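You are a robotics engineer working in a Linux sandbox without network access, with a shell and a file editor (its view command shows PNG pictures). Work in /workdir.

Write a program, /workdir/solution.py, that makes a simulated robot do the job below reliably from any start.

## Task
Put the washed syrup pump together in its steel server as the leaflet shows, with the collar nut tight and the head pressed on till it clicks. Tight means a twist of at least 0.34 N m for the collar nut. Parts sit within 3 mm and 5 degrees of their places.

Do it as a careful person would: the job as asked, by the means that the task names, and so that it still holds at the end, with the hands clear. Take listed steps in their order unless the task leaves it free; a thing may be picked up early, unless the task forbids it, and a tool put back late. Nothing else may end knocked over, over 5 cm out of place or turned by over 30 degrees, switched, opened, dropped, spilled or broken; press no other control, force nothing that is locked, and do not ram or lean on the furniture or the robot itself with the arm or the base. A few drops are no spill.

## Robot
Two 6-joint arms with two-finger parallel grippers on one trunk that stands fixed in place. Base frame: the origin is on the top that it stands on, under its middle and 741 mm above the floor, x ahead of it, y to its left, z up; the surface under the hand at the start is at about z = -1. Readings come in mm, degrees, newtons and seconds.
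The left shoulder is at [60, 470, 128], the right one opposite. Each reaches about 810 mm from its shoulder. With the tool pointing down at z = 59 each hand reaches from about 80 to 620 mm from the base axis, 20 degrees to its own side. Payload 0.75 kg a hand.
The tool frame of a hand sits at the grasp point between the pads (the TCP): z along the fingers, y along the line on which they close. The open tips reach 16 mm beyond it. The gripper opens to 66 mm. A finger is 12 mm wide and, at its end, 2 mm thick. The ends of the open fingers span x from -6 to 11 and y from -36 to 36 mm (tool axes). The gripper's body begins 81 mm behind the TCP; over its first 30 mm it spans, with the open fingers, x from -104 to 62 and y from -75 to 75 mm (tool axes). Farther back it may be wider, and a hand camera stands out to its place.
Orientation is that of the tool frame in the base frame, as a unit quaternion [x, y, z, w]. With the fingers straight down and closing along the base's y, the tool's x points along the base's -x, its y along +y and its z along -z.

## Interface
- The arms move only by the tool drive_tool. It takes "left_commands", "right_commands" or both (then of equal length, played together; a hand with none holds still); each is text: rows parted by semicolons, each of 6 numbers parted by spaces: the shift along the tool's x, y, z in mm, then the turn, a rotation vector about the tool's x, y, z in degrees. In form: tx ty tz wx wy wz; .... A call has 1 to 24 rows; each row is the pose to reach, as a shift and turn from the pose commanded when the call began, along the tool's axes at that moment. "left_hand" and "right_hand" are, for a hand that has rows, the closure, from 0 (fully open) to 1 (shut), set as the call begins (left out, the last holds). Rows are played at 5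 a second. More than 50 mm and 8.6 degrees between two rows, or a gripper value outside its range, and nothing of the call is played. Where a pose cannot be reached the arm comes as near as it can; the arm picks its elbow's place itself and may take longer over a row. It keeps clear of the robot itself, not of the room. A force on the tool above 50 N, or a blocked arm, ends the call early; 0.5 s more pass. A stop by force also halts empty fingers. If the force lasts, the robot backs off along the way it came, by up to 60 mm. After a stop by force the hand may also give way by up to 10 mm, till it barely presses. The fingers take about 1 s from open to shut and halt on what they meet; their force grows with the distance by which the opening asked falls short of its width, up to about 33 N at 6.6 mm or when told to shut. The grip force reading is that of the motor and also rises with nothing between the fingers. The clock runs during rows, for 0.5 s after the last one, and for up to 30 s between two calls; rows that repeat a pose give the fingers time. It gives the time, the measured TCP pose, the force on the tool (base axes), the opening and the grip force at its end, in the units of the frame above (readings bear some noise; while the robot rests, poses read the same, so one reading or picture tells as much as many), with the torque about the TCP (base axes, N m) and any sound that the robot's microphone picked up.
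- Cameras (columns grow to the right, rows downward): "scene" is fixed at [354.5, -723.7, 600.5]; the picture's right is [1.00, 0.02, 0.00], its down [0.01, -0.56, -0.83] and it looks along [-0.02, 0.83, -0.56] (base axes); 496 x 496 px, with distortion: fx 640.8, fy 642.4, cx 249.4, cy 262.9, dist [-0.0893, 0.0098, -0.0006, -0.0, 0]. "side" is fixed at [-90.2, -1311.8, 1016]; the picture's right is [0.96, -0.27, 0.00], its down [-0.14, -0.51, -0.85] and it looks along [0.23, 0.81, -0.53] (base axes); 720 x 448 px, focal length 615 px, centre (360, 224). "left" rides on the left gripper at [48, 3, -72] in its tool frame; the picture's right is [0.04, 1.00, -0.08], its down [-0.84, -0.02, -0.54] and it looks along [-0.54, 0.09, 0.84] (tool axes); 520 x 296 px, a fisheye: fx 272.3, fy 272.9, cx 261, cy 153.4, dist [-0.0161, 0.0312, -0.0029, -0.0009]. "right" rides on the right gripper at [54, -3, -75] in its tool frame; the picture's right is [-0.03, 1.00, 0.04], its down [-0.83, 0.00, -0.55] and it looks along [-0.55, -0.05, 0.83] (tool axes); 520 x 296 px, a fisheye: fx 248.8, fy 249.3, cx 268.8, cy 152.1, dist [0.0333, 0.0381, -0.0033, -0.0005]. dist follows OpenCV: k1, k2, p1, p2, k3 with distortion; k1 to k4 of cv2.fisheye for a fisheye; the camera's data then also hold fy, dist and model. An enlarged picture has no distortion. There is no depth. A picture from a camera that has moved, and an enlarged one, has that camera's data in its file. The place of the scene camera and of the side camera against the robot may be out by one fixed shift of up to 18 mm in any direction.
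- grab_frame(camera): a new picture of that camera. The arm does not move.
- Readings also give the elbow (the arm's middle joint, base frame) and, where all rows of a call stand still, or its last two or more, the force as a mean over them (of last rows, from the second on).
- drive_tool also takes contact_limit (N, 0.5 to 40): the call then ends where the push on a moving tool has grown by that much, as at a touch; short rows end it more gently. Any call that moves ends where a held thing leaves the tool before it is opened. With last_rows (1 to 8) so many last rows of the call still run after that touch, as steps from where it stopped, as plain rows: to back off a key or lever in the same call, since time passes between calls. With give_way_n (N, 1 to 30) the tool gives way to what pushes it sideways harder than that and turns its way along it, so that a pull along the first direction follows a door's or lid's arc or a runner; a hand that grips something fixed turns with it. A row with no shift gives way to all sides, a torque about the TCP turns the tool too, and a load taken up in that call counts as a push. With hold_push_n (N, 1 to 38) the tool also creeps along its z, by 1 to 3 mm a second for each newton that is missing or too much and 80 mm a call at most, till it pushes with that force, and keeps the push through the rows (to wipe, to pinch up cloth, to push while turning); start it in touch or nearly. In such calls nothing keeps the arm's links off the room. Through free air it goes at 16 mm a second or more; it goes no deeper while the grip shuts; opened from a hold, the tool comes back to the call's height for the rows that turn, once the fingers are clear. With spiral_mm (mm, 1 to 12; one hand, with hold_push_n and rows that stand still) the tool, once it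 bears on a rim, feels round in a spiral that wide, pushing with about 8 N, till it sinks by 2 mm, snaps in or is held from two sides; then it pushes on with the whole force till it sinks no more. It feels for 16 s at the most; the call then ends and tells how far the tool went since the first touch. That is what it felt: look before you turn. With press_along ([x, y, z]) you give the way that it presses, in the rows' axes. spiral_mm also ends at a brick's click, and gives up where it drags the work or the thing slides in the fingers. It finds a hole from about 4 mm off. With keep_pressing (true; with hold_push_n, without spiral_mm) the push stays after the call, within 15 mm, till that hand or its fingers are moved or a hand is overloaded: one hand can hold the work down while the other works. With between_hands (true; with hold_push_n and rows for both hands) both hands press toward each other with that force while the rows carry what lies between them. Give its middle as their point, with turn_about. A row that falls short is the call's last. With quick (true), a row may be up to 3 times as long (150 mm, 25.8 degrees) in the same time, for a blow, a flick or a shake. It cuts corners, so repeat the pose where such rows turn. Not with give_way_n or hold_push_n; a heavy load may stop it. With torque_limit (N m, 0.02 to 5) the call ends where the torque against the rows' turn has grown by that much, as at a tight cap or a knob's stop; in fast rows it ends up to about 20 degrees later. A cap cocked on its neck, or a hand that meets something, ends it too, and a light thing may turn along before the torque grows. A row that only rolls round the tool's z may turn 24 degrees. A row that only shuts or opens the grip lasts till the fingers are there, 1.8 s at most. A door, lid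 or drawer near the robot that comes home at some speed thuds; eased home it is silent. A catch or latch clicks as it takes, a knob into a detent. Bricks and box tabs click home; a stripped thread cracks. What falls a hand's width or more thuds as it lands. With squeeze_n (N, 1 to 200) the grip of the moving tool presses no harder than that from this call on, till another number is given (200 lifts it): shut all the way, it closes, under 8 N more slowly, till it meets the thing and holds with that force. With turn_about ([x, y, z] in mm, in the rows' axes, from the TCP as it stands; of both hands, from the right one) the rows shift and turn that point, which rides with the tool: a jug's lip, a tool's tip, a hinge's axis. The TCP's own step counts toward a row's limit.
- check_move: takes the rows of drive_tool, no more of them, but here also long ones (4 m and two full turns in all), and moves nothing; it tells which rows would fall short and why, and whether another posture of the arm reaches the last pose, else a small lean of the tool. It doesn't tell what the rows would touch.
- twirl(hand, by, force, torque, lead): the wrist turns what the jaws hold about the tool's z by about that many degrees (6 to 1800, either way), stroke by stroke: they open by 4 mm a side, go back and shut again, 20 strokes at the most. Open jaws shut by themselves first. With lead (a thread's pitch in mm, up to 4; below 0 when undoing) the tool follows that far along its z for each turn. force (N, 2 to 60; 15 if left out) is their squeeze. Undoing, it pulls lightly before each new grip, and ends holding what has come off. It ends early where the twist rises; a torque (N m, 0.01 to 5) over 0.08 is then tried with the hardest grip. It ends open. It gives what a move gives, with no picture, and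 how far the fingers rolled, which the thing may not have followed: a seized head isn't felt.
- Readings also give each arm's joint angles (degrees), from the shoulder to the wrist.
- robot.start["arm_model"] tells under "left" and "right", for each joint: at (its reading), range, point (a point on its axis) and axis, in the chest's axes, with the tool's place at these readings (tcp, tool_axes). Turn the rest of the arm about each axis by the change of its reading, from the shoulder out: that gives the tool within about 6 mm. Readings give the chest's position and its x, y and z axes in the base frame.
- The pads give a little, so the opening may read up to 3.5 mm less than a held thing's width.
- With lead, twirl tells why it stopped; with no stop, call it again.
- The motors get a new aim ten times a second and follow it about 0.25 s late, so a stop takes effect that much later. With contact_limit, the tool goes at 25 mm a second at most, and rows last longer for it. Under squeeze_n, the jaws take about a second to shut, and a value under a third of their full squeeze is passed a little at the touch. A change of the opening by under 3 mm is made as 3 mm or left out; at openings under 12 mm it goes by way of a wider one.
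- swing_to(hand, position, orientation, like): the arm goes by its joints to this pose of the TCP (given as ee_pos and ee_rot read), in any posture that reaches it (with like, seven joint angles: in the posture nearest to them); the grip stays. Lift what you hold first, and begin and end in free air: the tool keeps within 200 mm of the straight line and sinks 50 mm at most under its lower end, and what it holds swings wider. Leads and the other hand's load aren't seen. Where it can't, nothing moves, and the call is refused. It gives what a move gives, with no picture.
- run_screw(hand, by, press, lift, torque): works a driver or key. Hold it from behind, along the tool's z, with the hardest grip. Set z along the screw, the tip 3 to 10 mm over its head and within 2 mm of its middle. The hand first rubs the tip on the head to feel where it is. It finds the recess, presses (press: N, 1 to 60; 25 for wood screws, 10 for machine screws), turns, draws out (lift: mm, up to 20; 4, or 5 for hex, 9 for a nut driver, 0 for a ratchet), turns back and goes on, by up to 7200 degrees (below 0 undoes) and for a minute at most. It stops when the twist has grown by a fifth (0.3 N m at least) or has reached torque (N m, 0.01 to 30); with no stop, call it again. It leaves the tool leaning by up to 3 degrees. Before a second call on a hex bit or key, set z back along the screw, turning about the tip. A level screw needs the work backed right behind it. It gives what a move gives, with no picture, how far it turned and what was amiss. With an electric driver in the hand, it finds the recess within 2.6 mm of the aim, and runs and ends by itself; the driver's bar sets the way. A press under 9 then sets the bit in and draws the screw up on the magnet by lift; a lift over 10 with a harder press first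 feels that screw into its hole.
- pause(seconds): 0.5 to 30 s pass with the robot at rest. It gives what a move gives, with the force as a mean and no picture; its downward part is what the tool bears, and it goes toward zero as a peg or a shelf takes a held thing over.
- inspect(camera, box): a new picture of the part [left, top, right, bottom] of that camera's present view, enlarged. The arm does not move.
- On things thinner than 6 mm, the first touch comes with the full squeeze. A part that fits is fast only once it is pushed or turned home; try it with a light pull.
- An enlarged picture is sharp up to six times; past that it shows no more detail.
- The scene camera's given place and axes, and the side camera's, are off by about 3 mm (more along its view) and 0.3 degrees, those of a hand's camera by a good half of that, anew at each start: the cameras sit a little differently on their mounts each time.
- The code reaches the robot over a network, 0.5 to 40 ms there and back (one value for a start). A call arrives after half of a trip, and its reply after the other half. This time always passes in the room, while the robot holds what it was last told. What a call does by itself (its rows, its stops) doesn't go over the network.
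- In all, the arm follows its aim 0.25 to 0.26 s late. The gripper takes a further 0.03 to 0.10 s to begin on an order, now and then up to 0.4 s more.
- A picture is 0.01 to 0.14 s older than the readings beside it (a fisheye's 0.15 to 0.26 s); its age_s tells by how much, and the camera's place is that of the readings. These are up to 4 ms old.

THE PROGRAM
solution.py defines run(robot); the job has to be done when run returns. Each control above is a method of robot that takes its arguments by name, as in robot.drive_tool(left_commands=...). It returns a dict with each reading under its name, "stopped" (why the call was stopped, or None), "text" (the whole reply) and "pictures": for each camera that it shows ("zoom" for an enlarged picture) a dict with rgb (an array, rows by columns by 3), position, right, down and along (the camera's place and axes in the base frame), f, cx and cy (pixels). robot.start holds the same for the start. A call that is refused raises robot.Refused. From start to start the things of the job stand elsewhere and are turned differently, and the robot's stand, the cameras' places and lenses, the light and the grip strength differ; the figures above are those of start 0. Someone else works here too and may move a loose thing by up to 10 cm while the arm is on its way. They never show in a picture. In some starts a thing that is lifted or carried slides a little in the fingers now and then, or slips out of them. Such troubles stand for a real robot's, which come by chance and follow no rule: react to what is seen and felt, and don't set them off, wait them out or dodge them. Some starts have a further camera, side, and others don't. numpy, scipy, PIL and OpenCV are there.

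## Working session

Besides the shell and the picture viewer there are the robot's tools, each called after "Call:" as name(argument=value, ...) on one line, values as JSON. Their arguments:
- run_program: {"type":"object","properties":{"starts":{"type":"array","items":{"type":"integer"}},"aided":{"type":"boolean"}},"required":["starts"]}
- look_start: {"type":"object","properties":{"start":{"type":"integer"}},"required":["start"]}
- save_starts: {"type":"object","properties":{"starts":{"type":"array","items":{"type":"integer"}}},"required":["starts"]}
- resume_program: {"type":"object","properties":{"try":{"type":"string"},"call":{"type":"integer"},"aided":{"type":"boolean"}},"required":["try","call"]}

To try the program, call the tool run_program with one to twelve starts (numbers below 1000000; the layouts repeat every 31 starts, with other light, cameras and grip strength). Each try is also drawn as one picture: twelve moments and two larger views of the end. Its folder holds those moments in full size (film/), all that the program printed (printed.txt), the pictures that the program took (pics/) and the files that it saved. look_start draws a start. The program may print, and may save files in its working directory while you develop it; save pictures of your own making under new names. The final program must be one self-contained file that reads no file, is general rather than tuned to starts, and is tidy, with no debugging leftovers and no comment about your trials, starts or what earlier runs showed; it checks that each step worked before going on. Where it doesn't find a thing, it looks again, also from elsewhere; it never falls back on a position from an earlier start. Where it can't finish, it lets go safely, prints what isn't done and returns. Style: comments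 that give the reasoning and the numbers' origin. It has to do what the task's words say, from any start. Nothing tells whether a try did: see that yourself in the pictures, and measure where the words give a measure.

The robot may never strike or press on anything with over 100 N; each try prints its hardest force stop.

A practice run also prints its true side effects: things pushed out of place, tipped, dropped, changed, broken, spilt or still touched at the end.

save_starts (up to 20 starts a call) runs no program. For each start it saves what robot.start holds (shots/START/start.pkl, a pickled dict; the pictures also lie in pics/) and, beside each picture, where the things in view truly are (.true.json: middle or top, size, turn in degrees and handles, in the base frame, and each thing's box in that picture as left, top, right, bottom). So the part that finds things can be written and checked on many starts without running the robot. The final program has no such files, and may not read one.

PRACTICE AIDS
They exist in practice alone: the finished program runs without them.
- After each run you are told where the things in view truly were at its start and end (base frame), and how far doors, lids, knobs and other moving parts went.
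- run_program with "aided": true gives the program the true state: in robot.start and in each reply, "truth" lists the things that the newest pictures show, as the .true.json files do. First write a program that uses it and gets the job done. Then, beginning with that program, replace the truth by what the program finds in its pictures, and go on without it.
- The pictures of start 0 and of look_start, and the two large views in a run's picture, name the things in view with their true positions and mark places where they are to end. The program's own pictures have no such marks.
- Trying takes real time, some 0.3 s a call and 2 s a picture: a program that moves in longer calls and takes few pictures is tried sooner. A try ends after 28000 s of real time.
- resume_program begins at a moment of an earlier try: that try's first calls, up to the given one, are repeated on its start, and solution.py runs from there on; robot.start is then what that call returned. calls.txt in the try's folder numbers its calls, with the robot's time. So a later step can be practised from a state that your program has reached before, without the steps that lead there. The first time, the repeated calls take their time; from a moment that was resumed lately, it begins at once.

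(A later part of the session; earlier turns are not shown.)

```bash
cd /workdir && cat src/p1_base.py src/p3_filter.py
```

```text
"""Assemble the syrup pump in its server, in the leaflet's order.

The arms read their pose some millimetres and degrees wrong, while the parts fit with under a
millimetre of play. So one Kalman filter holds the parts' places together with the errors of
arms and cameras, and every picture corrects it by laying the parts' known outlines on the
picture's edges. Moves are planned against that map and servoed joint by joint.

Units are mm, degrees and newtons. A pose is a 4 x 4 matrix in the base frame.
"""
import itertools

import cv2
import numpy as np
from scipy.ndimage import distance_transform_edt, map_coordinates
from scipy.spatial import ConvexHull
from scipy.spatial.transform import Rotation

HANDS = ("left", "right")
UP = np.array([0.0, 0.0, 1.0])
norm = np.linalg.norm


class Trouble(Exception):
    """A step did not work out. The caller looks again and retries, or gives up."""


class Lost(Trouble):
    """A part does not show where the map has it."""

    def __init__(self, name):
        super().__init__(f"the {name} is not where it was")
        self.name = name


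# ---------------------------------------------------------------------------------------------
# Geometry
# ---------------------------------------------------------------------------------------------

def rot_y(angle):
    c, s = np.cos(np.radians(angle)), np.sin(np.radians(angle))
    return np.array([[c, 0, s], [0, 1, 0], [-s, 0, c]])


def rot_z(angle):
    c, s = np.cos(np.radians(angle)), np.sin(np.radians(angle))
    return np.array([[c, -s, 0], [s, c, 0], [0, 0, 1]])


def turn(vector):
    """Rotation matrix of a rotation vector."""
    return cv2.Rodrigues(np.radians(np.asarray(vector, float)))[0]


def turn_of(matrix):
    """Rotation vector of a rotation matrix."""
    return np.degrees(Rotation.from_matrix(matrix[:3, :3]).as_rotvec())


def frame(rotation=np.eye(3), position=(0, 0, 0)):
    pose = np.eye(4)
    pose[:3, :3], pose[:3, 3] = rotation, position
    return pose


def inverse(pose):
    return frame(pose[:3, :3].T, -pose[:3, :3].T @ pose[:3, 3])


def apply(pose, points):
    return np.asarray(points, float) @ pose[:3, :3].T + pose[:3, 3]


def shifted(pose, shift):
    return frame(pose[:3, :3], pose[:3, 3] + shift)


def nudged(pose, step):
    """The pose shifted by step[:3] and turned about its own origin by step[3:6]."""
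    return frame(turn(step[3:6]) @ pose[:3, :3], pose[:3, 3] + step[:3])


def step_between(start, end):
    """The step for which nudged(start, step) is end."""
    return np.r_[end[:3, 3] - start[:3, 3], turn_of(end[:3, :3] @ start[:3, :3].T)]


def unit(vectors):
    return vectors / (norm(vectors, axis=-1, keepdims=True) + 1e-12)


def heading(vector):
    return np.degrees(np.arctan2(vector[1], vector[0]))


def wrap(angle, period=360):
    return (angle + period / 2) % period - period / 2


def tilt_of(pose):
    return np.degrees(np.arccos(np.clip(pose[2, 2], -1, 1)))


def circle(radius, z=0.0, count=24):
    angle = np.arange(count) * 2 * np.pi / count
    return np.c_[radius * np.cos(angle), radius * np.sin(angle), np.full(count, z)]


def pointing_down(yaw, lean=0.0):
    """Tool axes with a level closing line. The camera looks toward the heading yaw, and the
    fingers swing that way by lean."""
    return rot_z(yaw) @ rot_y(180 - lean)


# ---------------------------------------------------------------------------------------------
# Arm kinematics (lengths and ranges as in robot.start["arm_model"])
# ---------------------------------------------------------------------------------------------

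SHOULDER = {"left": np.array([60.0, 470.0, 128.0]), "right": np.array([60.0, -470.0, 128.0])}
UPPER_ARM, FOREARM, WRIST_TO_TCP = np.array([60.0, 0.0, 300.0]), 300.0, 199.8
UPPER_ARM_SKEW = np.degrees(np.arctan2(UPPER_ARM[0], UPPER_ARM[2]))
# The ranges, less room for the friction lead. The elbow also keeps off its stretched pose
# (11 degrees) and the wrist off its straight one, where small shifts need large turns.
JOINT_LOW = np.array([-170, -98, 24, -120, 15, -170])
JOINT_HIGH = np.array([170, 65, 165, 120, 121, 170])


def arm_points(hand, q):
    """Elbow, wrist and tool pose at the joint angles q, counted as for the right arm."""
    axes = rot_z(q[0]) @ rot_y(q[1])
    elbow = SHOULDER[hand] + axes @ UPPER_ARM
    axes = axes @ rot_y(q[2])
    wrist = elbow + FOREARM * axes[:, 2]
    axes = axes @ rot_z(q[3]) @ rot_y(q[4]) @ rot_z(q[5])
    return elbow, wrist, frame(axes, wrist + WRIST_TO_TCP * axes[:, 2])


def forward(hand, q):
    return arm_points(hand, q)[2]


def joints_for(hand, pose):
    """Joint angles with the elbow up and the wrist bent down; beyond reach, the stretched arm."""
    wrist = pose[:3, 3] - WRIST_TO_TCP * pose[:3, 2] - SHOULDER[hand]
    upper = norm(UPPER_ARM)
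    cosine = np.clip((wrist @ wrist - upper ** 2 - FOREARM ** 2) / (2 * upper * FOREARM), -1, 1)
    bend = np.arccos(cosine)
    slope = np.arctan2(norm(wrist[:2]), wrist[2]) - np.arctan2(FOREARM * np.sin(bend),
                                                               upper + FOREARM * cosine)
    waist = heading(wrist)
    shoulder, elbow = np.degrees(slope) - UPPER_ARM_SKEW, np.degrees(bend) + UPPER_ARM_SKEW
    rest = (rot_z(waist) @ rot_y(shoulder + elbow)).T @ pose[:3, :3]
    return np.array([waist, shoulder, elbow, heading(rest[:, 2]), tilt_of(rest),
                     heading((-rest[2, 0], rest[2, 1]))])


def in_range(q, spare=0.0):
    return bool(np.all(q > JOINT_LOW + spare) and np.all(q < JOINT_HIGH - spare))


def read_pose(reply, hand):
    return frame(Rotation.from_quat(reply[hand + "_ee_rot"]).as_matrix(), reply[hand + "_ee_pos"])


# ---------------------------------------------------------------------------------------------
# Pictures
# ---------------------------------------------------------------------------------------------

class Picture:
    """One picture with its lens, and its edges sorted by direction.

    A hand's picture keeps the joint readings q that it was taken at; without, it rides with the hand.
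    """

    DIRECTIONS = 8

    def __init__(self, camera, data, q=None):
        self.camera, self.data, self.q, self.rgb = camera, data, q, np.asarray(data["rgb"])
        axes = np.array([data["right"], data["down"], data["along"]]).T
        self.given = frame(Rotation.from_matrix(axes).as_matrix(), data["position"])
        self.size = np.array(self.rgb.shape[1::-1])
        # Lifting the dark tones gives the black nut's edges as much weight as the white parts'.
        self.smooth = cv2.GaussianBlur(255 * (self.rgb.astype(np.float32) / 255) ** 0.75, (0, 0), 0.8)
        self._edges = self._distances = None

    def project(self, points):
        """Pixels of points in the camera's frame; those behind it land far outside."""
        x, y, z = np.moveaxis(points, -1, 0)
        data = self.data
        if data.get("model") == "fisheye":
            radius = np.hypot(x, y) + 1e-9
            angle = np.arctan2(radius, z)
            gain = angle * np.polyval([*data["dist"][::-1], 1], np.minimum(angle, 1.4) ** 2) / radius
            a, b = x * gain, y * gain
        else:
            a, b = x / np.maximum(z, 1), y / np.maximum(z, 1)
            if data.get("dist") is not None:
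                k1, k2, p1, p2, k3 = data["dist"]
                r2 = np.minimum(a * a + b * b, 1)
                gain = 1 + r2 * (k1 + r2 * (k2 + r2 * k3))
                a, b = (a * gain + 2 * p1 * a * b + p2 * (r2 + 2 * a * a),
                        b * gain + p1 * (r2 + 2 * b * b) + 2 * p2 * a * b)
        pixels = np.stack([data["f"] * a + data["cx"], data.get("fy", data["f"]) * b + data["cy"]], -1)
        return np.where(z[..., None] > 1, pixels - 0.5, -1e4)   # cx, cy count from the first pixel's corner

    def holds(self, pixels, border=3):
        return np.all((pixels >= border) & (pixels <= self.size - 1 - border), axis=-1)

    def lookup(self, layer, pixels):
        """Values of a picture-sized array at the nearest pixels."""
        at = np.clip(np.rint(pixels), 0, self.size - 1).astype(np.int32)
        return layer[at[..., 1], at[..., 0]]

    def normals(self, points, tangents):
        along = self.project(points + 0.05 * tangents) - self.project(points)
        return unit(along[:, ::-1] * (1, -1))

    @property
    def edges(self):
        """Canny edges of the strongest colour channel: mask, direction, least slope that counts."""
        if self._edges is None:
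            dx, dy = (cv2.Sobel(self.smooth, cv2.CV_32F, *order) for order in ((1, 0), (0, 1)))
            channel = np.argmax(dx * dx + dy * dy, axis=2)[..., None]
            dx, dy = (np.take_along_axis(d, channel, 2)[..., 0] for d in (dx, dy))
            # Most of a picture is plain, so a low percentile of the slope measures its grain.
            least = max(14.0, 2.6 * np.percentile(np.hypot(dx, dy), 25))
            mask = cv2.Canny(dx.astype(np.int16), dy.astype(np.int16), least, 2 * least, L2gradient=True)
            self._edges = mask > 0, np.degrees(np.arctan2(dy, dx)), least / 8   # Sobel's gain is 8
        return self._edges

    def edge_distance(self, pixels, normals):
        """Distance from each pixel to the nearest edge that runs about the same way."""
        sector = 180 / self.DIRECTIONS
        if self._distances is None:
            mask, direction, _ = self.edges
            self._distances = np.stack([
                cv2.distanceTransform(np.uint8(~(mask & (abs(wrap(direction - k * sector, 180)) < sector))),
                                      cv2.DIST_L2, 3) for k in range(self.DIRECTIONS)], -1)
        layer = np.rint(heading(normals.T) / sector).astype(int) % self.DIRECTIONS
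        at = np.clip(np.rint(pixels), 0, self.size - 1).astype(np.int32)
        return self._distances[at[..., 1], at[..., 0], layer]

    def nearest_edge(self, pixels, normals, reach):
        """Offset along each normal to the likeliest edge within reach, and whether there is one."""
        offsets = np.arange(-reach - 1.5, reach + 1.51, 0.5)
        line = (pixels[:, None] + offsets[:, None] * normals[:, None]).astype(np.float32)
        side = (normals[:, None, ::-1] * (1, -1)).astype(np.float32)

        def colours(at):
            return cv2.remap(self.smooth, at, None, cv2.INTER_LINEAR, borderMode=cv2.BORDER_REPLICATE)

        before, on, after = colours(line - side), colours(line), colours(line + side)
        mean = (before + on + after) / 3
        slope = abs(mean[:, 4:] - mean[:, :-4]).max(axis=2) / 2
        askew = abs(after - before)[:, 2:-2].max(axis=2) / 2
        offsets, middle = offsets[3:-3], slope[:, 1:-1]
        peak = ((middle > slope[:, :-2]) & (middle >= slope[:, 2:]) & (middle > self.edges[2])
                & (askew[:, 1:-1] < 0.6 * middle))
        merit = peak * middle ** 0.4 * np.exp(-(offsets / reach) ** 2)
        row, best = np.arange(len(pixels)), merit.argmax(axis=1)
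        a, b, c = (slope[row, best + k] for k in range(3))
        fraction = np.clip(0.5 * (a - c) / np.minimum(a - 2 * b + c, -1e-6), -1, 1)
        return offsets[best] + 0.5 * fraction, merit[row, best] > 0


# ---------------------------------------------------------------------------------------------
# The filter: where everything is, and how wrong the arms and cameras read
# ---------------------------------------------------------------------------------------------

PARTS = ("server", "lid", "cylinder", "inlet ball", "spring", "plunger", "nut", "ring",
         "outlet ball", "head")   # in the leaflet's order


def shape_of(name):
    return SHAPES[name.split()[-1]]


class Fit:
    """How well a part's outline lay on a picture: the share of its samples that met an edge."""

    def __init__(self, share=0.0, samples=0, surprise=0.0, state=None, spread=None, shape=Shape):
        self.share, self.samples, self.surprise = share, samples, surprise
        self.state, self.spread = state, spread
        # It takes less to correct a part where it is expected than to tell it from all other things.
        self.fair = bool(samples >= 20 and share >= 0.75 * shape.SURE and surprise < 5)
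        self.sure = bool(samples >= 50 and share >= shape.SURE and surprise < 5)

    def __bool__(self):
        return self.fair


class Scene:
    """An extended Kalman filter over small corrections to all poses."""

    # Standard deviations. Those of the cameras and arms follow the task's description.
    ARM_DOUBT = {"joints": [0.8, 1, 1, 3, 3, 3], "sag": [0.8] * 3, "base": [7] * 3 + [0.4] * 3,
                 "tip": [2.5] * 3, "local": [0.7] * 3 + [0.15] * 3, "mount": [1.3] * 3 + [0.2] * 3}
    LOCAL_RANGE = 150.0   # travel after which the unexplained rest of an arm's error is new

    def __init__(self, start):
        doubts = {"scale": [0.025], "table": [6.0], "scene": [9] * 3 + [0.3] * 3, "side": [9] * 3 + [0.3] * 3}
        doubts.update({(hand, key): doubt for hand in HANDS for key, doubt in self.ARM_DOUBT.items()})
        doubts.update({name: [0] * 6 for name in PARTS})
        ends = np.cumsum([len(doubt) for doubt in doubts.values()])
        self.slot = {key: np.arange(end - len(doubt), end) for (key, doubt), end in zip(doubts.items(), ends)}
        self.state = np.zeros(ends[-1])
        self.state[self.slot["scale"]], self.state[self.slot["table"]] = 0.985, -4.0
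        self.spread = np.diag(np.concatenate(list(doubts.values())) ** 2.0)
        self.parent, self.nominal = {}, {}   # a part rests on "table", on a part, or is in a hand
        self.q = {hand: joints_for(hand, read_pose(start, hand)) for hand in HANDS}
        self.opening = {hand: start[hand + "_opening"] for hand in HANDS}
        self.mount = {hand: inverse(read_pose(start, hand)) @ Picture(hand, start["pictures"][hand]).given
                      for hand in HANDS}
        self.random = np.random.default_rng(0)

    # ----- poses -----

    def value(self, key, state=None):
        return (self.state if state is None else state)[self.slot[key]]

    @property
    def scale(self):
        return self.value("scale")[0]

    @property
    def table(self):
        return self.value("table")[0]

    def tool(self, hand, q=None, state=None):
        """Where the tool truly is when the motors read q."""
        q = self.q[hand] if q is None else q
        joints, sag, base, tip, local = (self.value((hand, key), state)
                                         for key in ("joints", "sag", "base", "tip", "local"))
        true = q + joints
        levers = np.sin(np.radians([q[1] + UPPER_ARM_SKEW, q[1] + q[2], q[1] + q[2] + q[4]]))
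        true[[1, 2, 4]] += sag * levers
        foot = frame(position=SHOULDER[hand])
        return nudged(nudged(foot, base) @ inverse(foot) @ forward(hand, true) @ frame(position=tip), local)

    def joints_at(self, hand, pose):
        """The motor readings at which the tool is truly at the pose."""
        read = pose
        for _ in range(3):
            q = joints_for(hand, read)
            read = forward(hand, q) @ inverse(self.tool(hand, q)) @ pose
        return joints_for(hand, read)

    def eye(self, picture, state=None):
        if picture.camera in HANDS:
            mount = nudged(self.mount[picture.camera], self.value((picture.camera, "mount"), state))
            return self.tool(picture.camera, picture.q, state) @ mount
        return nudged(picture.given, self.value(picture.camera, state))

    def relative(self, name, state=None):
        """A part's pose on its parent."""
        return nudged(self.nominal[name], self.value(name, state))

    def pose(self, name, state=None):
        if name in HANDS:
            return self.tool(name, state=state)
        pose, parent = self.relative(name, state), self.parent[name]
        if parent == "table":
            return shifted(pose, self.value("table", state) * UP)
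        if parent not in HANDS:
            pose[:3, 3] *= self.value("scale", state)
        return self.pose(parent, state) @ pose

    def points(self, name, points):
        return apply(self.pose(name), self.scale * np.asarray(points, float))

    def stack(self, name):
        """A part and all that rests on it."""
        return [name] + [top for rider, parent in self.parent.items() if parent == name for top in self.stack(rider)]

    def held_by(self, hand):
        return next((name for name, parent in self.parent.items() if parent == hand), None)

    # ----- changes -----

    def put(self, name, parent, pose, doubt, pivot=(0, 0, 0)):
        """Place a part anew. Its doubts are shifts and turns about the pivot, in the parent's axes."""
        slot = self.slot[name]
        self.parent[name], self.nominal[name] = parent, pose
        self.state[slot] = self.spread[slot, :] = self.spread[:, slot] = 0
        self.loosen(name, doubt, pivot)

    def loosen(self, name, doubt, pivot=(0, 0, 0)):
        modes = np.eye(6)
        lever = self.relative(name)[:3, :3] @ -np.asarray(pivot, float)
        modes[:3, 3:] = np.radians(np.cross(np.eye(3), lever).T)
        modes = modes * doubt
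        if not shape_of(name).period:   # a round part's turn about its axis cannot be seen
            axis = self.relative(name)[:3, 2]
            modes[3:] -= np.outer(axis, axis @ modes[3:])
        self.spread[np.ix_(self.slot[name], self.slot[name])] += modes @ modes.T

    def shaken(self, times=1.0):
        """After a touch, the server may have slid and its parts lie anywhere within their play."""
        for name, play, pivot in (("server", [1, 1, 0, 0, 0, 1.5], 0), ("lid", [0.2, 0.2, 0, 0, 0, 0.3], 0),
                                  ("cylinder", [0.15, 0.15, 0, 0, 0, 0], 0), ("ring", [0.4, 0.4, 0, 0, 0, 0], 0),
                                  ("plunger", [0.2, 0.2, 0.3, 1.2, 1.2, 0], 30)):
            if name in self.stack("server"):
                self.loosen(name, np.multiply(play, times if name == "server" else min(times, 2)), pivot * UP)

    def forget(self, name):
        self.parent.pop(name, None)

    def snapshot(self):
        return self.state.copy(), self.spread.copy(), dict(self.parent), dict(self.nominal)

    def revert(self, snapshot):
        self.state, self.spread, self.parent, self.nominal = (item.copy() for item in snapshot)

    def moved(self, hand, q):
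        """Take a new reading. The farther the arm went, the less its local error is known."""
        step = step_between(forward(hand, self.q[hand]), forward(hand, q))
        kept = np.exp(-(norm(step[:3]) + 2 * norm(step[3:]) + 0.3) / self.LOCAL_RANGE)
        slot = self.slot[hand, "local"]
        self.state[slot] *= kept
        self.spread[slot, :] *= kept
        self.spread[:, slot] *= kept
        self.spread[slot, slot] += (1 - kept ** 2) * np.square(self.ARM_DOUBT["local"])
        self.q[hand] = q

    # ----- pictures -----

    def in_camera(self, picture, name, state):
        """Pose in the camera's frame and scale of a part, or of a hand's fingers."""
        scale = 1.0 if name in HANDS else self.value("scale", state)[0]
        return inverse(self.eye(picture, state)) @ self.pose(name, state), scale

    def sensitivity(self, picture, name):
        """How that pose (6 rows) and scale (1 row) change with the state."""
        owners, link = {"scale", "table", picture.camera}, name
        while link is not None:
            owners.add(link)
            link = self.parent.get(link)
        pose, scale = self.in_camera(picture, name, self.state)
        rows = np.zeros((7, len(self.state)))
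        for key, slot in self.slot.items():
            if (key[0] if isinstance(key, tuple) else key) in owners:
                for index in slot:
                    state = self.state.copy()
                    state[index] += 1e-3
                    other, other_scale = self.in_camera(picture, name, state)
                    rows[:, index] = np.r_[step_between(pose, other), other_scale / scale - 1] / 1e-3
        return rows

    def hidden(self, picture, points, but=(), state=None):
        """Whether other parts or the camera's own fingers stand before points in the base frame."""
        eye = self.eye(picture, state)[:3, 3]
        hidden = np.zeros(len(points), bool)
        for other in self.parent:
            if other not in but:
                back = inverse(self.pose(other, state))
                hidden |= shape_of(other).hides(apply(back, eye) / self.scale,
                                                apply(back, points) / self.scale, Shape.SKIN)
        if picture.camera in HANDS and picture.camera not in but:
            back = inverse(self.tool(picture.camera, picture.q, state))
            hidden |= fingers_hide(apply(back, eye), apply(back, points), self.opening[picture.camera])
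        return hidden

    def samples(self, picture, name, state):
        """The visible edge samples in the camera's frame: origin, points, normals, curve numbers."""
        pose, scale = self.in_camera(picture, name, state)
        if name in HANDS:
            points, tangents, curves = finger_edges(self.opening[name])
        else:
            points, tangents, curves = shape_of(name).edges(inverse(pose)[:3, 3] / scale)
        points = apply(pose, scale * points)
        seen = picture.holds(picture.project(points))
        seen[seen] = ~self.hidden(picture, apply(self.eye(picture, state), points[seen]), (name,), state)
        points = points[seen]
        return pose[:3, 3], points, picture.normals(points, tangents[seen] @ pose[:3, :3].T), curves[seen]

    def coarse_step(self, picture, origin, points, normals, doubt):
        """The best of many poses drawn from the doubt, narrowed down round by round."""
        pick = self.random.permutation(len(points))[:130]
        points, normals = points[pick], normals[pick]
        values, vectors = np.linalg.eigh(doubt)
        root = vectors * np.sqrt(np.maximum(values, 0))
        # Order the modes by how far they move the outline, in pixels.
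        _, reach, modes = np.linalg.svd(pixel_rates(picture, origin, points).reshape(-1, 7) @ root,
                                        full_matrices=False)
        reach, root = reach / np.sqrt(len(points)), root @ modes.T
        if reach[0] < 0.8:
            return np.zeros(7)
        tolerance = max(2.0, reach[0] / 6)
        draws = 1.4 * self.random.standard_normal((int(np.clip(150 * reach[0], 600, 5000)), 7))
        for _ in range(int(np.log(tolerance / 1.5) / np.log(1.5)) + 3):
            steps = draws @ root.T
            turns = Rotation.from_rotvec(steps[:, 3:6], degrees=True).as_matrix() * (1 + steps[:, 6, None, None])
            pixels = picture.project((points - origin) @ turns.transpose(0, 2, 1) + origin + steps[:, None, :3])
            score = (np.exp(-0.5 * (picture.edge_distance(pixels, normals) / tolerance) ** 2).mean(axis=1)
                     - 0.004 * (draws ** 2).sum(axis=1))
            best = draws[np.argsort(-score)[:60]]
            jitter = np.minimum(0.5, 0.8 * tolerance / (reach + 1e-9))
            draws = np.vstack([best, best.repeat(20, axis=0) + jitter * self.random.standard_normal((1200, 7))])
            tolerance = max(1.3, tolerance / 1.5)
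        return root @ best[0]

    def fit(self, picture, name):
        """Lay a part's outline on the picture, without changing the filter yet."""
        origin, points, normals, _ = self.samples(picture, name, self.state)
        if len(points) < 20:
            return Fit()
        rows = self.sensitivity(picture, name)
        cross = self.spread @ rows.T
        doubt = rows @ cross
        units = np.array([1, 1, 1, 1, 1, 1, 0.01])
        weight = np.linalg.inv(doubt + np.diag(1e-6 * units ** 2))
        state = self.state + cross @ weight @ self.coarse_step(picture, origin, points, normals, doubt)
        shape = Shape if name in HANDS else shape_of(name)
        rough = shape.ROUGH * picture.data["f"] / np.median(norm(points, axis=1))
        for reach in max(1.3, 1.3 * rough) * np.array([3.0, 2.3, 1.9, 1.55, 1.55]):
            origin, points, normals, curves = self.samples(picture, name, state)
            if len(points) < 20:
                return Fit()
            offsets, found = picture.nearest_edge(picture.project(points), normals, reach)
            rates = np.einsum("ni,nik->nk", normals, pixel_rates(picture, origin, points))
            # A curve errs as a whole (by its roughness and 0.4 px of blur), so however many
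            # samples it has, it counts as six at most.
            weights = found * np.minimum(1, 6 / np.bincount(curves)[curves]) / (0.4 ** 2 + rough ** 2)
            weights = weights / (1 + (2.5 * offsets / reach) ** 2)
            information = rates.T @ (weights[:, None] * rates)
            gain = cross @ np.linalg.inv(np.eye(7) + information @ doubt)
            state = self.state + gain @ (rates.T @ (weights * offsets) + information @ rows @ (state - self.state))
        step = rows @ (state - self.state)
        spread = self.spread - gain @ information @ cross.T
        return Fit(np.mean(found & (abs(offsets) < reach / 1.55)), len(points), np.sqrt(step @ weight @ step),
                   state, (spread + spread.T) / 2, shape)

    def fit_any_turn(self, picture, name):
        """The best fit from eight turns about the part's axis."""
        before, index, fits = self.snapshot(), self.slot[name][5], []
        for angle in range(-180, 180, 45):
            self.state[index] = angle
            self.spread[index, :] = self.spread[:, index] = 0
            self.spread[index, index] = 20 ** 2
            fits.append(self.fit(picture, name))
        self.revert(before)
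        return max(fits, key=lambda fit: (bool(fit), fit.share))

    def see(self, picture, name):
        """Fit a part and, if its outline is there, learn from it."""
        any_turn = name in PARTS and self.spread.diagonal()[self.slot[name][5]] > 45 ** 2
        fit = (self.fit_any_turn if any_turn else self.fit)(picture, name)
        if fit:
            self.state, self.spread = fit.state, fit.spread
        return fit

    def middle_in(self, picture, name):
        """The pixel of a part's middle, and how it changes with the state."""
        pose, scale = self.in_camera(picture, name, self.state)
        middle = apply(pose, [scale * shape_of(name).height / 2 * UP])
        return picture.project(middle)[0], pixel_rates(picture, pose[:3, 3], middle)[0] @ self.sensitivity(picture, name)

    def doubt_in(self, picture, name):
        """By how many pixels a part may lie off its expected place in a picture."""
        rows = self.middle_in(picture, name)[1]
        return np.sqrt(np.trace(rows @ self.spread @ rows.T))

    def sighted(self, picture, name, pixel):
        """What follows if a part's middle shows at this pixel, give or take two."""
        expected, rows = self.middle_in(picture, name)
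        cross, miss = self.spread @ rows.T, pixel - expected
        weight = np.linalg.inv(rows @ cross + 2.0 ** 2 * np.eye(2))
        return Fit(surprise=np.sqrt(miss @ weight @ miss), state=self.state + cross @ weight @ miss,
                   spread=self.spread - cross @ weight @ cross.T)


def pixel_rates(picture, origin, points):
    """Pixel motion of points per mm of shift, degree of turn and unit of growth about the origin."""
    arms = points - origin
    motions = [*np.eye(3), *(np.radians(np.cross(axis, arms)) for axis in np.eye(3)), arms]
    pixels = picture.project(points)
    return np.stack([(picture.project(points + 1e-3 * motion) - pixels) / 1e-3 for motion in motions], -1)
```

```bash
cd /workdir && cat src/p4_arms.py src/p5_plan.py
```

```text
# ---------------------------------------------------------------------------------------------
# Driving the soft arms
# ---------------------------------------------------------------------------------------------

def between(start, end, shift, angle):
    """Even poses on the straight way from start (left out) to end, with steps no larger than these."""
    step = step_between(start, end)
    count = max(1, int(np.ceil(max(norm(step[:3]) / shift, norm(step[3:]) / angle))))
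    return [nudged(start, step * k / count) for k in range(1, count + 1)]


class Arm:
    """One arm. Its joints stick, so each is commanded ahead of its goal by what it takes to slide."""

    # From commanded less read angles: half the width of each joint's dead band, and the scatter
    # of where it comes to rest after sliding on, or back.
    BAND = np.array([0.08, 0.75, 0.3, 0.12, 0.2, 0.18])
    SCATTER_ON = np.array([0.08, 0.12, 0.14, 0.14, 0.15, 0.18])
    SCATTER_BACK = np.array([0.11, 0.28, 0.2, 0.17, 0.2, 0.24])

    def __init__(self, robot, scene, hand):
        self.robot, self.scene, self.hand = robot, scene, hand
        self.bias, self.way = np.zeros((2, 6)), np.zeros(6)
        self.reply, self.heard = robot.start, []
        self.command = forward(hand, self.q + self.lead(self.q, self.way))

    @property
    def q(self):
        return self.scene.q[self.hand]

    @property
    def pose(self):
        return self.scene.tool(self.hand)

    @property
    def opening(self):
        return self.scene.opening[self.hand]

    @property
    def yaw(self):
        return heading(self.pose[:, 1]) - 90

    @property
    def push(self):
        """The downward push of the tool. Friction adds about 3 N to it on the way down."""
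        return self.reply[self.hand + "_force"][2]

    def lead(self, q, way):
        """Command less reading of joints that slide that way. Shoulder and elbow also sag."""
        load = np.sin(np.radians(q[1] + UPPER_ARM_SKEW))
        return (self.bias[0] + np.array([0, -0.75 - load, -0.4, 0, 0, 0])
                + way * (self.bias[1] + self.BAND + np.array([0, 0.4 * load, 0, 0, 0, 0])))

    def note(self, reply):
        self.reply = reply
        self.heard.append(str(reply.get("heard")))
        for hand in HANDS:
            self.scene.opening[hand] = reply[hand + "_opening"]
            self.scene.moved(hand, joints_for(hand, read_pose(reply, hand)))

    def play(self, commands, **options):
        """Drive through these commanded poses. Tells why it was stopped, if it was."""
        for first in range(0, len(commands), 24):   # a call takes 24 rows
            back = inverse(self.command)
            rows = [np.r_[(back @ pose)[:3, 3], turn_of(back @ pose)] for pose in commands[first:first + 24]]
            text = "; ".join(" ".join(f"{value:.3f}" for value in row) for row in rows)
            self.note(self.robot.drive_tool(**{self.hand + "_commands": text}, **options))
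            self.command = commands[first + len(rows) - 1]
            if self.reply["stopped"]:
                # The reading then counts as the command, and the robot keeps up the sag's lead itself.
                self.command = forward(self.hand, self.q)
                self.bias[0] -= self.lead(self.q, 0)
                break
        return self.reply["stopped"]

    def follow(self, path, free=True, rest=3, **options):
        """Go through these joint readings, one a row. In free air, learn the friction from it.

        Some rows of rest follow, since the arm trails by 0.25 s and a picture is as old again.
        """
        way, lead = self.way, joints_for(self.hand, self.command) - self.q
        commands, last, driven = [self.command], self.q, np.zeros(6, bool)
        for q in path:
            slides = abs(q - last) > 0.02
            way = np.where(slides, np.sign(q - last), way)
            lead = np.where(slides, self.lead(q, way), lead)
            last, driven = np.where(slides, q, last), driven | slides
            commands += between(commands[-1], forward(self.hand, last + lead), 48, 8.2)
        stopped = self.play(commands[1:] + commands[-1:] * rest, **options)
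        if stopped and free:
            raise Trouble(stopped)
        if free:
            miss = driven * np.clip(last - self.q, -1.5, 1.5)
            widen = 0.15 * miss * way * (way * self.way < 0)
            self.bias = self.bias + [0.55 * miss - widen * way, widen]
        self.way = way
        return stopped

    def glide(self, goal, step=35, **options):
        """Move the tool straight to a true pose."""
        return self.follow([self.scene.joints_at(self.hand, pose) for pose in between(self.pose, goal, step, 7)],
                           **options)

    def grip(self, opening, force=200):
        """Open or shut the fingers. They take a second, and up to 0.5 s to begin."""
        closure = float(np.clip(1 - opening / FULL_OPENING, 0, 1))
        self.play([self.command] * 5, squeeze_n=force, **{self.hand + "_hand": closure})

    def press(self, goal, force, until=lambda: False):
        """Feel down to the goal in small steps. Tells whether that force stopped it on the way."""
        whole, firm = step_between(goal, self.pose), 0
        for _ in range(70):
            lack, left = force - self.push, self.pose[2, 3] - goal[2, 3]
            firm = firm + 1 if lack < 0 else 0
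            if firm == 2 or left < 0.7 or until():
                break
            # The soft arm veers and tips under load, so half of that is taken back each time.
            # It also yields to side forces, or it would wind up against a bore that guides it.
            step = 0.5 * step_between(self.pose, nudged(goal, whole * min(1, left / whole[2])))
            step[:2] += 0.1 * np.array(self.reply[self.hand + "_force"][:2])
            step[2] = -np.clip(min(lack / 2, left), 1, 3.5)
            if self.play([nudged(self.command, step)] * 2):
                raise Trouble(self.reply["stopped"])
        return firm == 2

    def relax(self):
        """Stay in place, without pressing."""
        self.play([forward(self.hand, self.q + self.lead(self.q, 0))] * 2)
        self.way = np.zeros(6)

    def best_step(self, goal, point, slack):
        """Joint readings that bring a point of the tool nearest to where it is at the goal.

        Slack holds the errors in shift and turn that weigh the same. A joint that moves adds its
        scatter and one that rests adds none, so only those move that are worth it.
        """
        at = frame(position=point)
        now = self.pose @ at
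        error = step_between(now, goal @ at) / slack
        rates = np.array([step_between(now, self.scene.tool(self.hand, self.q + 0.01 * one) @ at)
                          for one in np.eye(6)]).T / 0.01 / np.c_[slack]
        steps = []
        for moving in list(itertools.product((False, True), repeat=6))[1:]:
            step = np.linalg.lstsq(rates * moving, error, rcond=None)[0] * moving
            scatter = moving * np.where(step * self.way < 0, self.SCATTER_BACK, self.SCATTER_ON)
            steps.append((norm(rates @ step - error) ** 2 + 0.5 * norm(rates * scatter) ** 2, step))
        return self.q + min(steps, key=lambda pair: pair[0])[1]

    def miss(self, goal, point):
        at = frame(position=point)
        return step_between(goal @ at, self.pose @ at)

    def settle(self, goal, point, slack, tries=8):
        """Inch to the goal until the point is within the slack. Tells whether it got there."""
        for _ in range(tries):
            if norm(self.miss(goal, point) / slack) < 1:
                return True
            self.follow([self.best_step(goal, point, slack)])
        return norm(self.miss(goal, point) / slack) < 1


# ---------------------------------------------------------------------------------------------
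# Planning: what is in the way, how to take a part, and how to get there
# ---------------------------------------------------------------------------------------------

def block_points(low, high, spacing=14):
    """Points on the faces of a box."""
    axes = [np.linspace(a, b, int((b - a) / spacing) + 2) for a, b in zip(low, high)]
    grid = np.array(list(itertools.product(*axes)))
    return grid[np.any((grid == low) | (grid == high), axis=1)]


BODY_POINTS = np.vstack([block_points(*block) for block in GRIPPER_BLOCKS])


def finger_points(opening):
    points = []
    for side in (1, -1):
        for low, high in itertools.pairwise(finger_corners(opening, side)):
            cuts = np.linspace(low, high, int((low[0, 2] - high[0, 2]) / 7) + 2)
            points += [*cuts, *(cuts + np.roll(cuts, 1, axis=1)) / 2]
    return np.vstack(points)


class Unsurveyed:
    """Until the table has been seen, low things may stand anywhere and leaflets along its far side."""

    @staticmethod
    def distance(points):
        x, _, z = points.T
        return np.minimum(z - 110, np.maximum(440 - x, z - 285))


class Post:
    """An upright cylinder in the way."""

    def __init__(self, x, y, radius, top):
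        self.middle, self.radius, self.top = np.array([x, y]), radius, top

    def distance(self, points):
        return np.maximum(norm(points[:, :2] - self.middle, axis=1) - self.radius, points[:, 2] - self.top)


class Grasp:
    """How a part is taken: across this width, with its axis at this height lying this far
    beyond the TCP, best at this lean of the tool, and with this squeeze."""

    def __init__(self, width, height, depth, lean, force):
        self.width, self.height, self.depth, self.lean, self.force = width, height, depth, lean, force


GRASPS = {
    "lid": Grasp(43.4, 21.0, 9.0, 10, 200), "cylinder": Grasp(43.0, 95.5, 10.0, 15, 25),
    "ball": Grasp(12.7, 6.35, 12.0, 0, 15), "spring": Grasp(24.0, 35.0, 8.0, 15, 12),
    "plunger": Grasp(17.8, 91.0, 6.0, 15, 26), "nut": Grasp(54.6, 13.0, 9.0, 0, 200),
    "ring": Grasp(29.2, 7.0, 11.5, 5, 15), "head": Grasp(45.0, 21.5, 10.0, 10, 200),
}


class Seat:
    """Where a part goes. Its own height `lip` passes the top of the part `mouth`; it is let go
    with its foot at the height `release` on its parent, or where it meets the force, and comes to
    rest at the height `rest`."""

    def __init__(self, mouth, lip, parent, release, rest, force=10):
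        self.mouth, self.lip, self.parent = mouth, lip, parent
        self.release, self.rest, self.force = release, rest, force


SEATS = {
    "lid": Seat("server", 0, "server", 91.0, 90.6),
    "cylinder": Seat("lid", 0, "lid", -58.0, -61.5),
    "inlet ball": Seat("cylinder", 0, "cylinder", 96.0, 5.7),
    "spring": Seat("cylinder", 0, "cylinder", 76.0, 12.0),
    "plunger": Seat("cylinder", 0, "cylinder", 52.0, 55.0, force=18),
    "nut": Seat("plunger", 18, "lid", 27.0, 25.5),
    "ring": Seat("plunger", 0, "nut", 27.0, 22.4),
    "outlet ball": Seat("plunger", 0, "plunger", 104.0, 87.6),
    "head": Seat("plunger", 0, "plunger", 83.0, 88.0, force=12),
}


def grasp_of(name):
    return GRASPS[name.split()[-1]]


class Planner:
    """Checks poses against the reach of the arms and against all that stands on the table."""

    LEANS = (0, 5, 10, 15, 20, 26, 32, 38)
    BACK_OFF = 45.0   # along the fingers: there the camera has the part in full view, and near

    def __init__(self, scene):
        self.scene = scene
        # The camera mast at the origin and the feet of the arms.
        self.fixtures = [Post(0, 0, 50, 1000), *(Post(*SHOULDER[hand][:2], 75, 100) for hand in HANDS)]
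        self.clutter = Unsurveyed

    def distance(self, points, but=()):
        """From each point to the nearest thing, the table and things in the hands aside."""
        gap = np.full(len(points), 60.0)
        low, high = points.min(axis=0) - 60, points.max(axis=0) + 60
        for name, parent in self.scene.parent.items():
            if name not in but and parent not in HANDS:
                pose, shape = self.scene.pose(name), shape_of(name)
                if np.all(pose[:3, 3] > low - 105) and np.all(pose[:3, 3] < high + 105):
                    gap = np.minimum(gap, shape.distance(apply(inverse(pose), points) / self.scene.scale))
        for thing in (*self.fixtures, self.clutter):
            gap = np.minimum(gap, thing.distance(points))
        return gap

    def room(self, hand, pose, opening, touching=(), load=None):
        """The least gap around gripper, forearm and load; the named parts do not count.

        What is far from the fingertips is known less well and counts as 6 mm nearer.
        """
        elbow, wrist, _ = arm_points(hand, joints_for(hand, pose))
        near = finger_points(opening) if load is None else np.vstack([finger_points(opening), load])
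        body = apply(pose, BODY_POINTS)
        return min(self.distance(apply(pose, near), touching).min(),
                   self.distance(body, touching).min() - 6, body[:, 2].min() - self.scene.table - 6,
                   self.distance(np.linspace(wrist, elbow, 8)).min() - 38)

    def strain(self, hand, poses):
        """How awkward the poses are for the arm: 0 is easy, and beyond its range infinite."""
        q = np.array([self.scene.joints_at(hand, pose) for pose in poses])
        spare = np.minimum(q - JOINT_LOW, JOINT_HIGH - q).min()
        return np.inf if spare < 0 else max(0, 1 - spare / 15) ** 2 + (abs(q[:, 3]).max() / 70) ** 2

    def tool_at(self, name, place, yaw, lean):
        """The tool's pose when it holds the part upright with its foot at the place."""
        grasp, axes = grasp_of(name), pointing_down(yaw, lean)
        return frame(axes, place + grasp.height * self.scene.scale * UP - axes @ (PAD_X, 0, grasp.depth))

    def opening_for(self, name):
        return min(FULL_OPENING, grasp_of(name).width + 18)

    def pick_cost(self, hand, name, place, yaw, lean):
        pose = self.tool_at(name, place, yaw, lean)
        back = shifted(pose, -self.BACK_OFF * pose[:3, 2])
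        poses = [pose, nudged(pose, step_between(pose, back) / 2), back, shifted(pose, 40 * UP)]
        cost = self.strain(hand, poses)
        if cost < np.inf:
            room = min(self.room(hand, p, self.opening_for(name), (name,)) for p in poses)
            cost += np.inf if room < 2.5 else 6 / (room - 1)
        return cost

    def entry_place(self, name, above=0.0):
        """Where a part's foot is when it is about to enter."""
        seat = SEATS[name]
        return self.scene.points(seat.mouth, shape_of(seat.mouth).height * UP) + (above - seat.lip) * UP

    def release_place(self, name):
        return self.scene.points(SEATS[name].parent, SEATS[name].release * UP)

    def place_cost(self, hand, name, yaw, lean):
        places = self.entry_place(name, 14 + SEATS[name].lip), self.release_place(name)
        poses = [self.tool_at(name, place, yaw, lean) for place in places]
        cost = self.strain(hand, poses)
        if cost < np.inf:
            room = min(self.room(hand, pose, self.opening_for(name), PARTS) for pose in poses)
            cost += np.inf if room < 5 else 6 / (room - 1)
        return cost

    def yaws(self, hand, place):
        return heading(place - SHOULDER[hand]) + np.arange(-120, 121, 15)

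    def grips(self, name, hands=HANDS):
        """All ways to take a part where it stands: (cost, hand, yaw, lean), the best first."""
        pose = self.scene.pose(name)
        ways = []
        for hand in hands:
            for yaw, lean in itertools.product(self.yaws(hand, pose[:3, 3]), self.LEANS):
                # The head's spout has to pass between the fingers.
                if name != "head" or abs(wrap(heading(pose[:, 0]) - yaw, 180)) < 32:
                    cost = (self.pick_cost(hand, name, pose[:3, 3], yaw, lean)
                            + ((lean - grasp_of(name).lean) / 22) ** 2
                            + (wrap(yaw - heading(pose[:3, 3] - SHOULDER[hand])) / 150) ** 2)
                    ways.append((cost, hand, yaw, lean))
        return sorted(way for way in ways if way[0] < np.inf)

    def place_yaw(self, hand, name, lean, twist):
        """The best yaw of the tool at the seat, with its cost. Twist is the part's yaw less the
        tool's: lid and spout have to lie square to the server."""
        server = self.scene.pose("server")
        outward = heading(server[:3, 3] - SHOULDER[hand])
        if name in ("lid", "head"):
            yaws = outward + wrap(heading(server[:, 0]) - twist - outward + np.arange(0, 360, 90))
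        else:
            yaws = self.yaws(hand, server[:3, 3])
        return min((self.place_cost(hand, name, yaw, lean) + ((yaw - outward) / 100) ** 2, yaw) for yaw in yaws)

    def direct(self, name):
        """The best way for one hand to take a part and seat it, or None."""
        best, known = (np.inf, None), {}
        for cost, hand, yaw, lean in self.grips(name):
            if cost > best[0]:
                break
            twist = heading(self.scene.pose(name)[:, 0]) - yaw if name in ("lid", "head") else 0
            if (hand, lean, twist) not in known:
                known[hand, lean, twist] = self.place_yaw(hand, name, lean, twist)[0]
            best = min(best, (cost + known[hand, lean, twist], (hand, yaw, lean)), key=lambda pair: pair[0])
        return best[1]

    def free_spots(self, name):
        """Places on the table with room for a part at any yaw, those handiest for both arms first."""
        grid = np.stack(np.meshgrid(np.arange(60, 640, 4), np.arange(-520, 520, 4), self.scene.table), -1)[:, :, 0]
        gaps = np.min([self.distance(grid.reshape(-1, 3) + height * UP, (name,)) for height in (5, 20)], axis=0)
        room = 4 * cv2.distanceTransform(np.uint8(gaps.reshape(grid.shape[:2]) > 3), cv2.DIST_L2, 5)
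        spots, spare = grid[::4, ::4].reshape(-1, 3), room[::4, ::4].ravel() - shape_of(name).radius
        farthest = np.max([norm((spots - SHOULDER[hand])[:, :2], axis=1) for hand in HANDS], axis=0)
        cost = np.maximum(farthest, 530) / 60 + 40 / np.maximum(spare, 1) + np.maximum(200 - spots[:, 0], 0) / 60
        usable = (spare > 6) & (spots[:, 0] > 125)
        return spots[usable][np.argsort(cost[usable])]

    def spot_for(self, hand, name, lean, twist):
        """A free spot where this grip can put a part, to be seated from there; with the tool's yaw."""
        before = self.scene.snapshot()
        try:
            for spot in self.free_spots(name)[:90:2]:
                cost, yaw = min((self.pick_cost(hand, name, spot, yaw, lean), yaw) for yaw in self.yaws(hand, spot)[3:-3])
                self.scene.put(name, "table", frame(rot_z(yaw + twist), (*spot[:2], 0)), [0] * 6)
                if cost < np.inf and self.direct(name):
                    return spot, yaw
        finally:
            self.scene.revert(before)
        return None

    def relay(self, name):
        """The best way to take a part that has to go by a free spot, or None."""
        tried = set()
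        for _, hand, yaw, lean in self.grips(name):
            if (hand, lean) not in tried:
                tried.add((hand, lean))
                if self.spot_for(hand, name, lean, heading(self.scene.pose(name)[:, 0]) - yaw):
                    return hand, yaw, lean
        return None

    def over_bore(self, hand, name):
        """A pose from which the hand's camera looks straight down on a part in its bore, or None."""
        mouth, poses = self.entry_place(name), []
        for height, lean, swing in itertools.product((120, 150), (-12, -20), range(-165, 166, 15)):
            axes = pointing_down(heading(mouth - SHOULDER[hand]) + swing, lean)
            pose = frame(axes, mouth + height * UP - axes @ self.scene.mount[hand][:3, 3])
            cost = self.strain(hand, [pose]) + abs(swing) / 150 + height / 100
            if cost < np.inf and self.room(hand, pose, FULL_OPENING) > 12:
                poses.append((cost, pose))
        return min(poses, key=lambda pair: pair[0], default=(0, None))[1]

    def stroke(self, hand):
        """The least lean that lets the hand swing well round the nut, and the yaws from and to."""
        place, strokes = self.scene.pose("nut")[:3, 3], []
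        for lean in self.LEANS:
            def free(yaw):
                pose = self.tool_at("nut", place, yaw, lean)
                return self.strain(hand, [pose]) < 1.5 and self.room(hand, pose, FULL_OPENING, PARTS) > 8

            for is_free, yaws in itertools.groupby(self.yaws(hand, place), free):
                yaws = list(yaws)
                half = min(90, (yaws[-1] - yaws[0]) / 2)
                if is_free and half >= 15:
                    strokes.append((lean + 600 / half, lean, np.mean(yaws) + half, np.mean(yaws) - half))
        if not strokes:
            raise Trouble("no room to turn the nut")
        return min(strokes)[1:]

    def load_points(self, hand):
        name = self.scene.held_by(hand)
        return None if name is None else apply(self.scene.relative(name), self.scene.scale * shape_of(name).skin)

    def within_reach(self, hand, pose):
        """The pose, drawn in toward the shoulder or pushed out as far as its reach demands."""
        outward = unit((pose[:3, 3] - SHOULDER[hand]) * (1, 1, 0))
        for shift in (0, *itertools.chain(*((-d, d) for d in range(10, 250, 10)))):
            if in_range(self.scene.joints_at(hand, shifted(pose, shift * outward))):
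                return shifted(pose, shift * outward)
        return None

    def route(self, hand, goal):
        """Poses up, round the shoulder and down to the goal, no higher than needed."""
        start, load = self.scene.tool(hand), self.load_points(hand)
        opening = self.scene.opening[hand]
        wanted = min(22, *(self.room(hand, pose, opening, load=load) - 2 for pose in (start, goal)))
        best = (-np.inf, None)
        for height in np.arange(min(start[2, 3], goal[2, 3]), 430, 25):
            tops = [self.within_reach(hand, shifted(pose, max(0, height - pose[2, 3]) * UP)) for pose in (start, goal)]
            if tops[0] is None or tops[1] is None:
                continue
            across = [self.within_reach(hand, pose) for pose in arc(hand, *tops)]
            if any(pose is None for pose in across):
                continue
            legs = [between(start, tops[0], 30, 7), across, between(tops[1], goal, 30, 7)]
            gaps = [min(self.room(hand, pose, opening, load=load) for pose in leg) for leg in legs]
            # The arm trails its rows and cuts corners, so the way across needs more room.
            lowest = min(apply(pose, finger_points(opening) if load is None else load)[:, 2].min() for pose in across)
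            spare = min(gaps[0] - wanted, gaps[2] - wanted, gaps[1] - 22, lowest - self.scene.table - 35)
            best = max(best, (spare, legs), key=lambda pair: pair[0])
            if spare >= 0:
                break
        if best[0] < -14:
            raise Trouble(f"no clear way for the {hand} hand")
        return best[1]


def arc(hand, start, end):
    """Poses between two others, swinging round the shoulder as the arm itself does."""
    foot = frame(position=SHOULDER[hand])
    angles = [heading(pose[:3, 3] - SHOULDER[hand]) for pose in (start, end)]
    first, last = (inverse(foot @ frame(rot_z(a))) @ pose for a, pose in zip(angles, (start, end)))
    spins = [heading(-pose[:3, 0]) for pose in (first, last)]
    first, last = (frame(rot_z(-spin) @ pose[:3, :3], pose[:3, 3]) for spin, pose in zip(spins, (first, last)))
    step, swing, spin = step_between(first, last), angles[1] - angles[0], spins[1] - spins[0]
    length = norm(step[:3]) + np.radians(abs(swing)) * max(first[0, 3], last[0, 3])
    count = int(max(length / 38, (abs(swing + spin) + norm(step[3:])) / 7)) + 1
    return [foot @ frame(rot_z(angles[0] + share * swing))
            @ nudged(nudged(first, share * step), np.r_[0, 0, 0, 0, 0, spins[0] + share * spin])
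            for share in np.arange(1, count + 1) / count]
```

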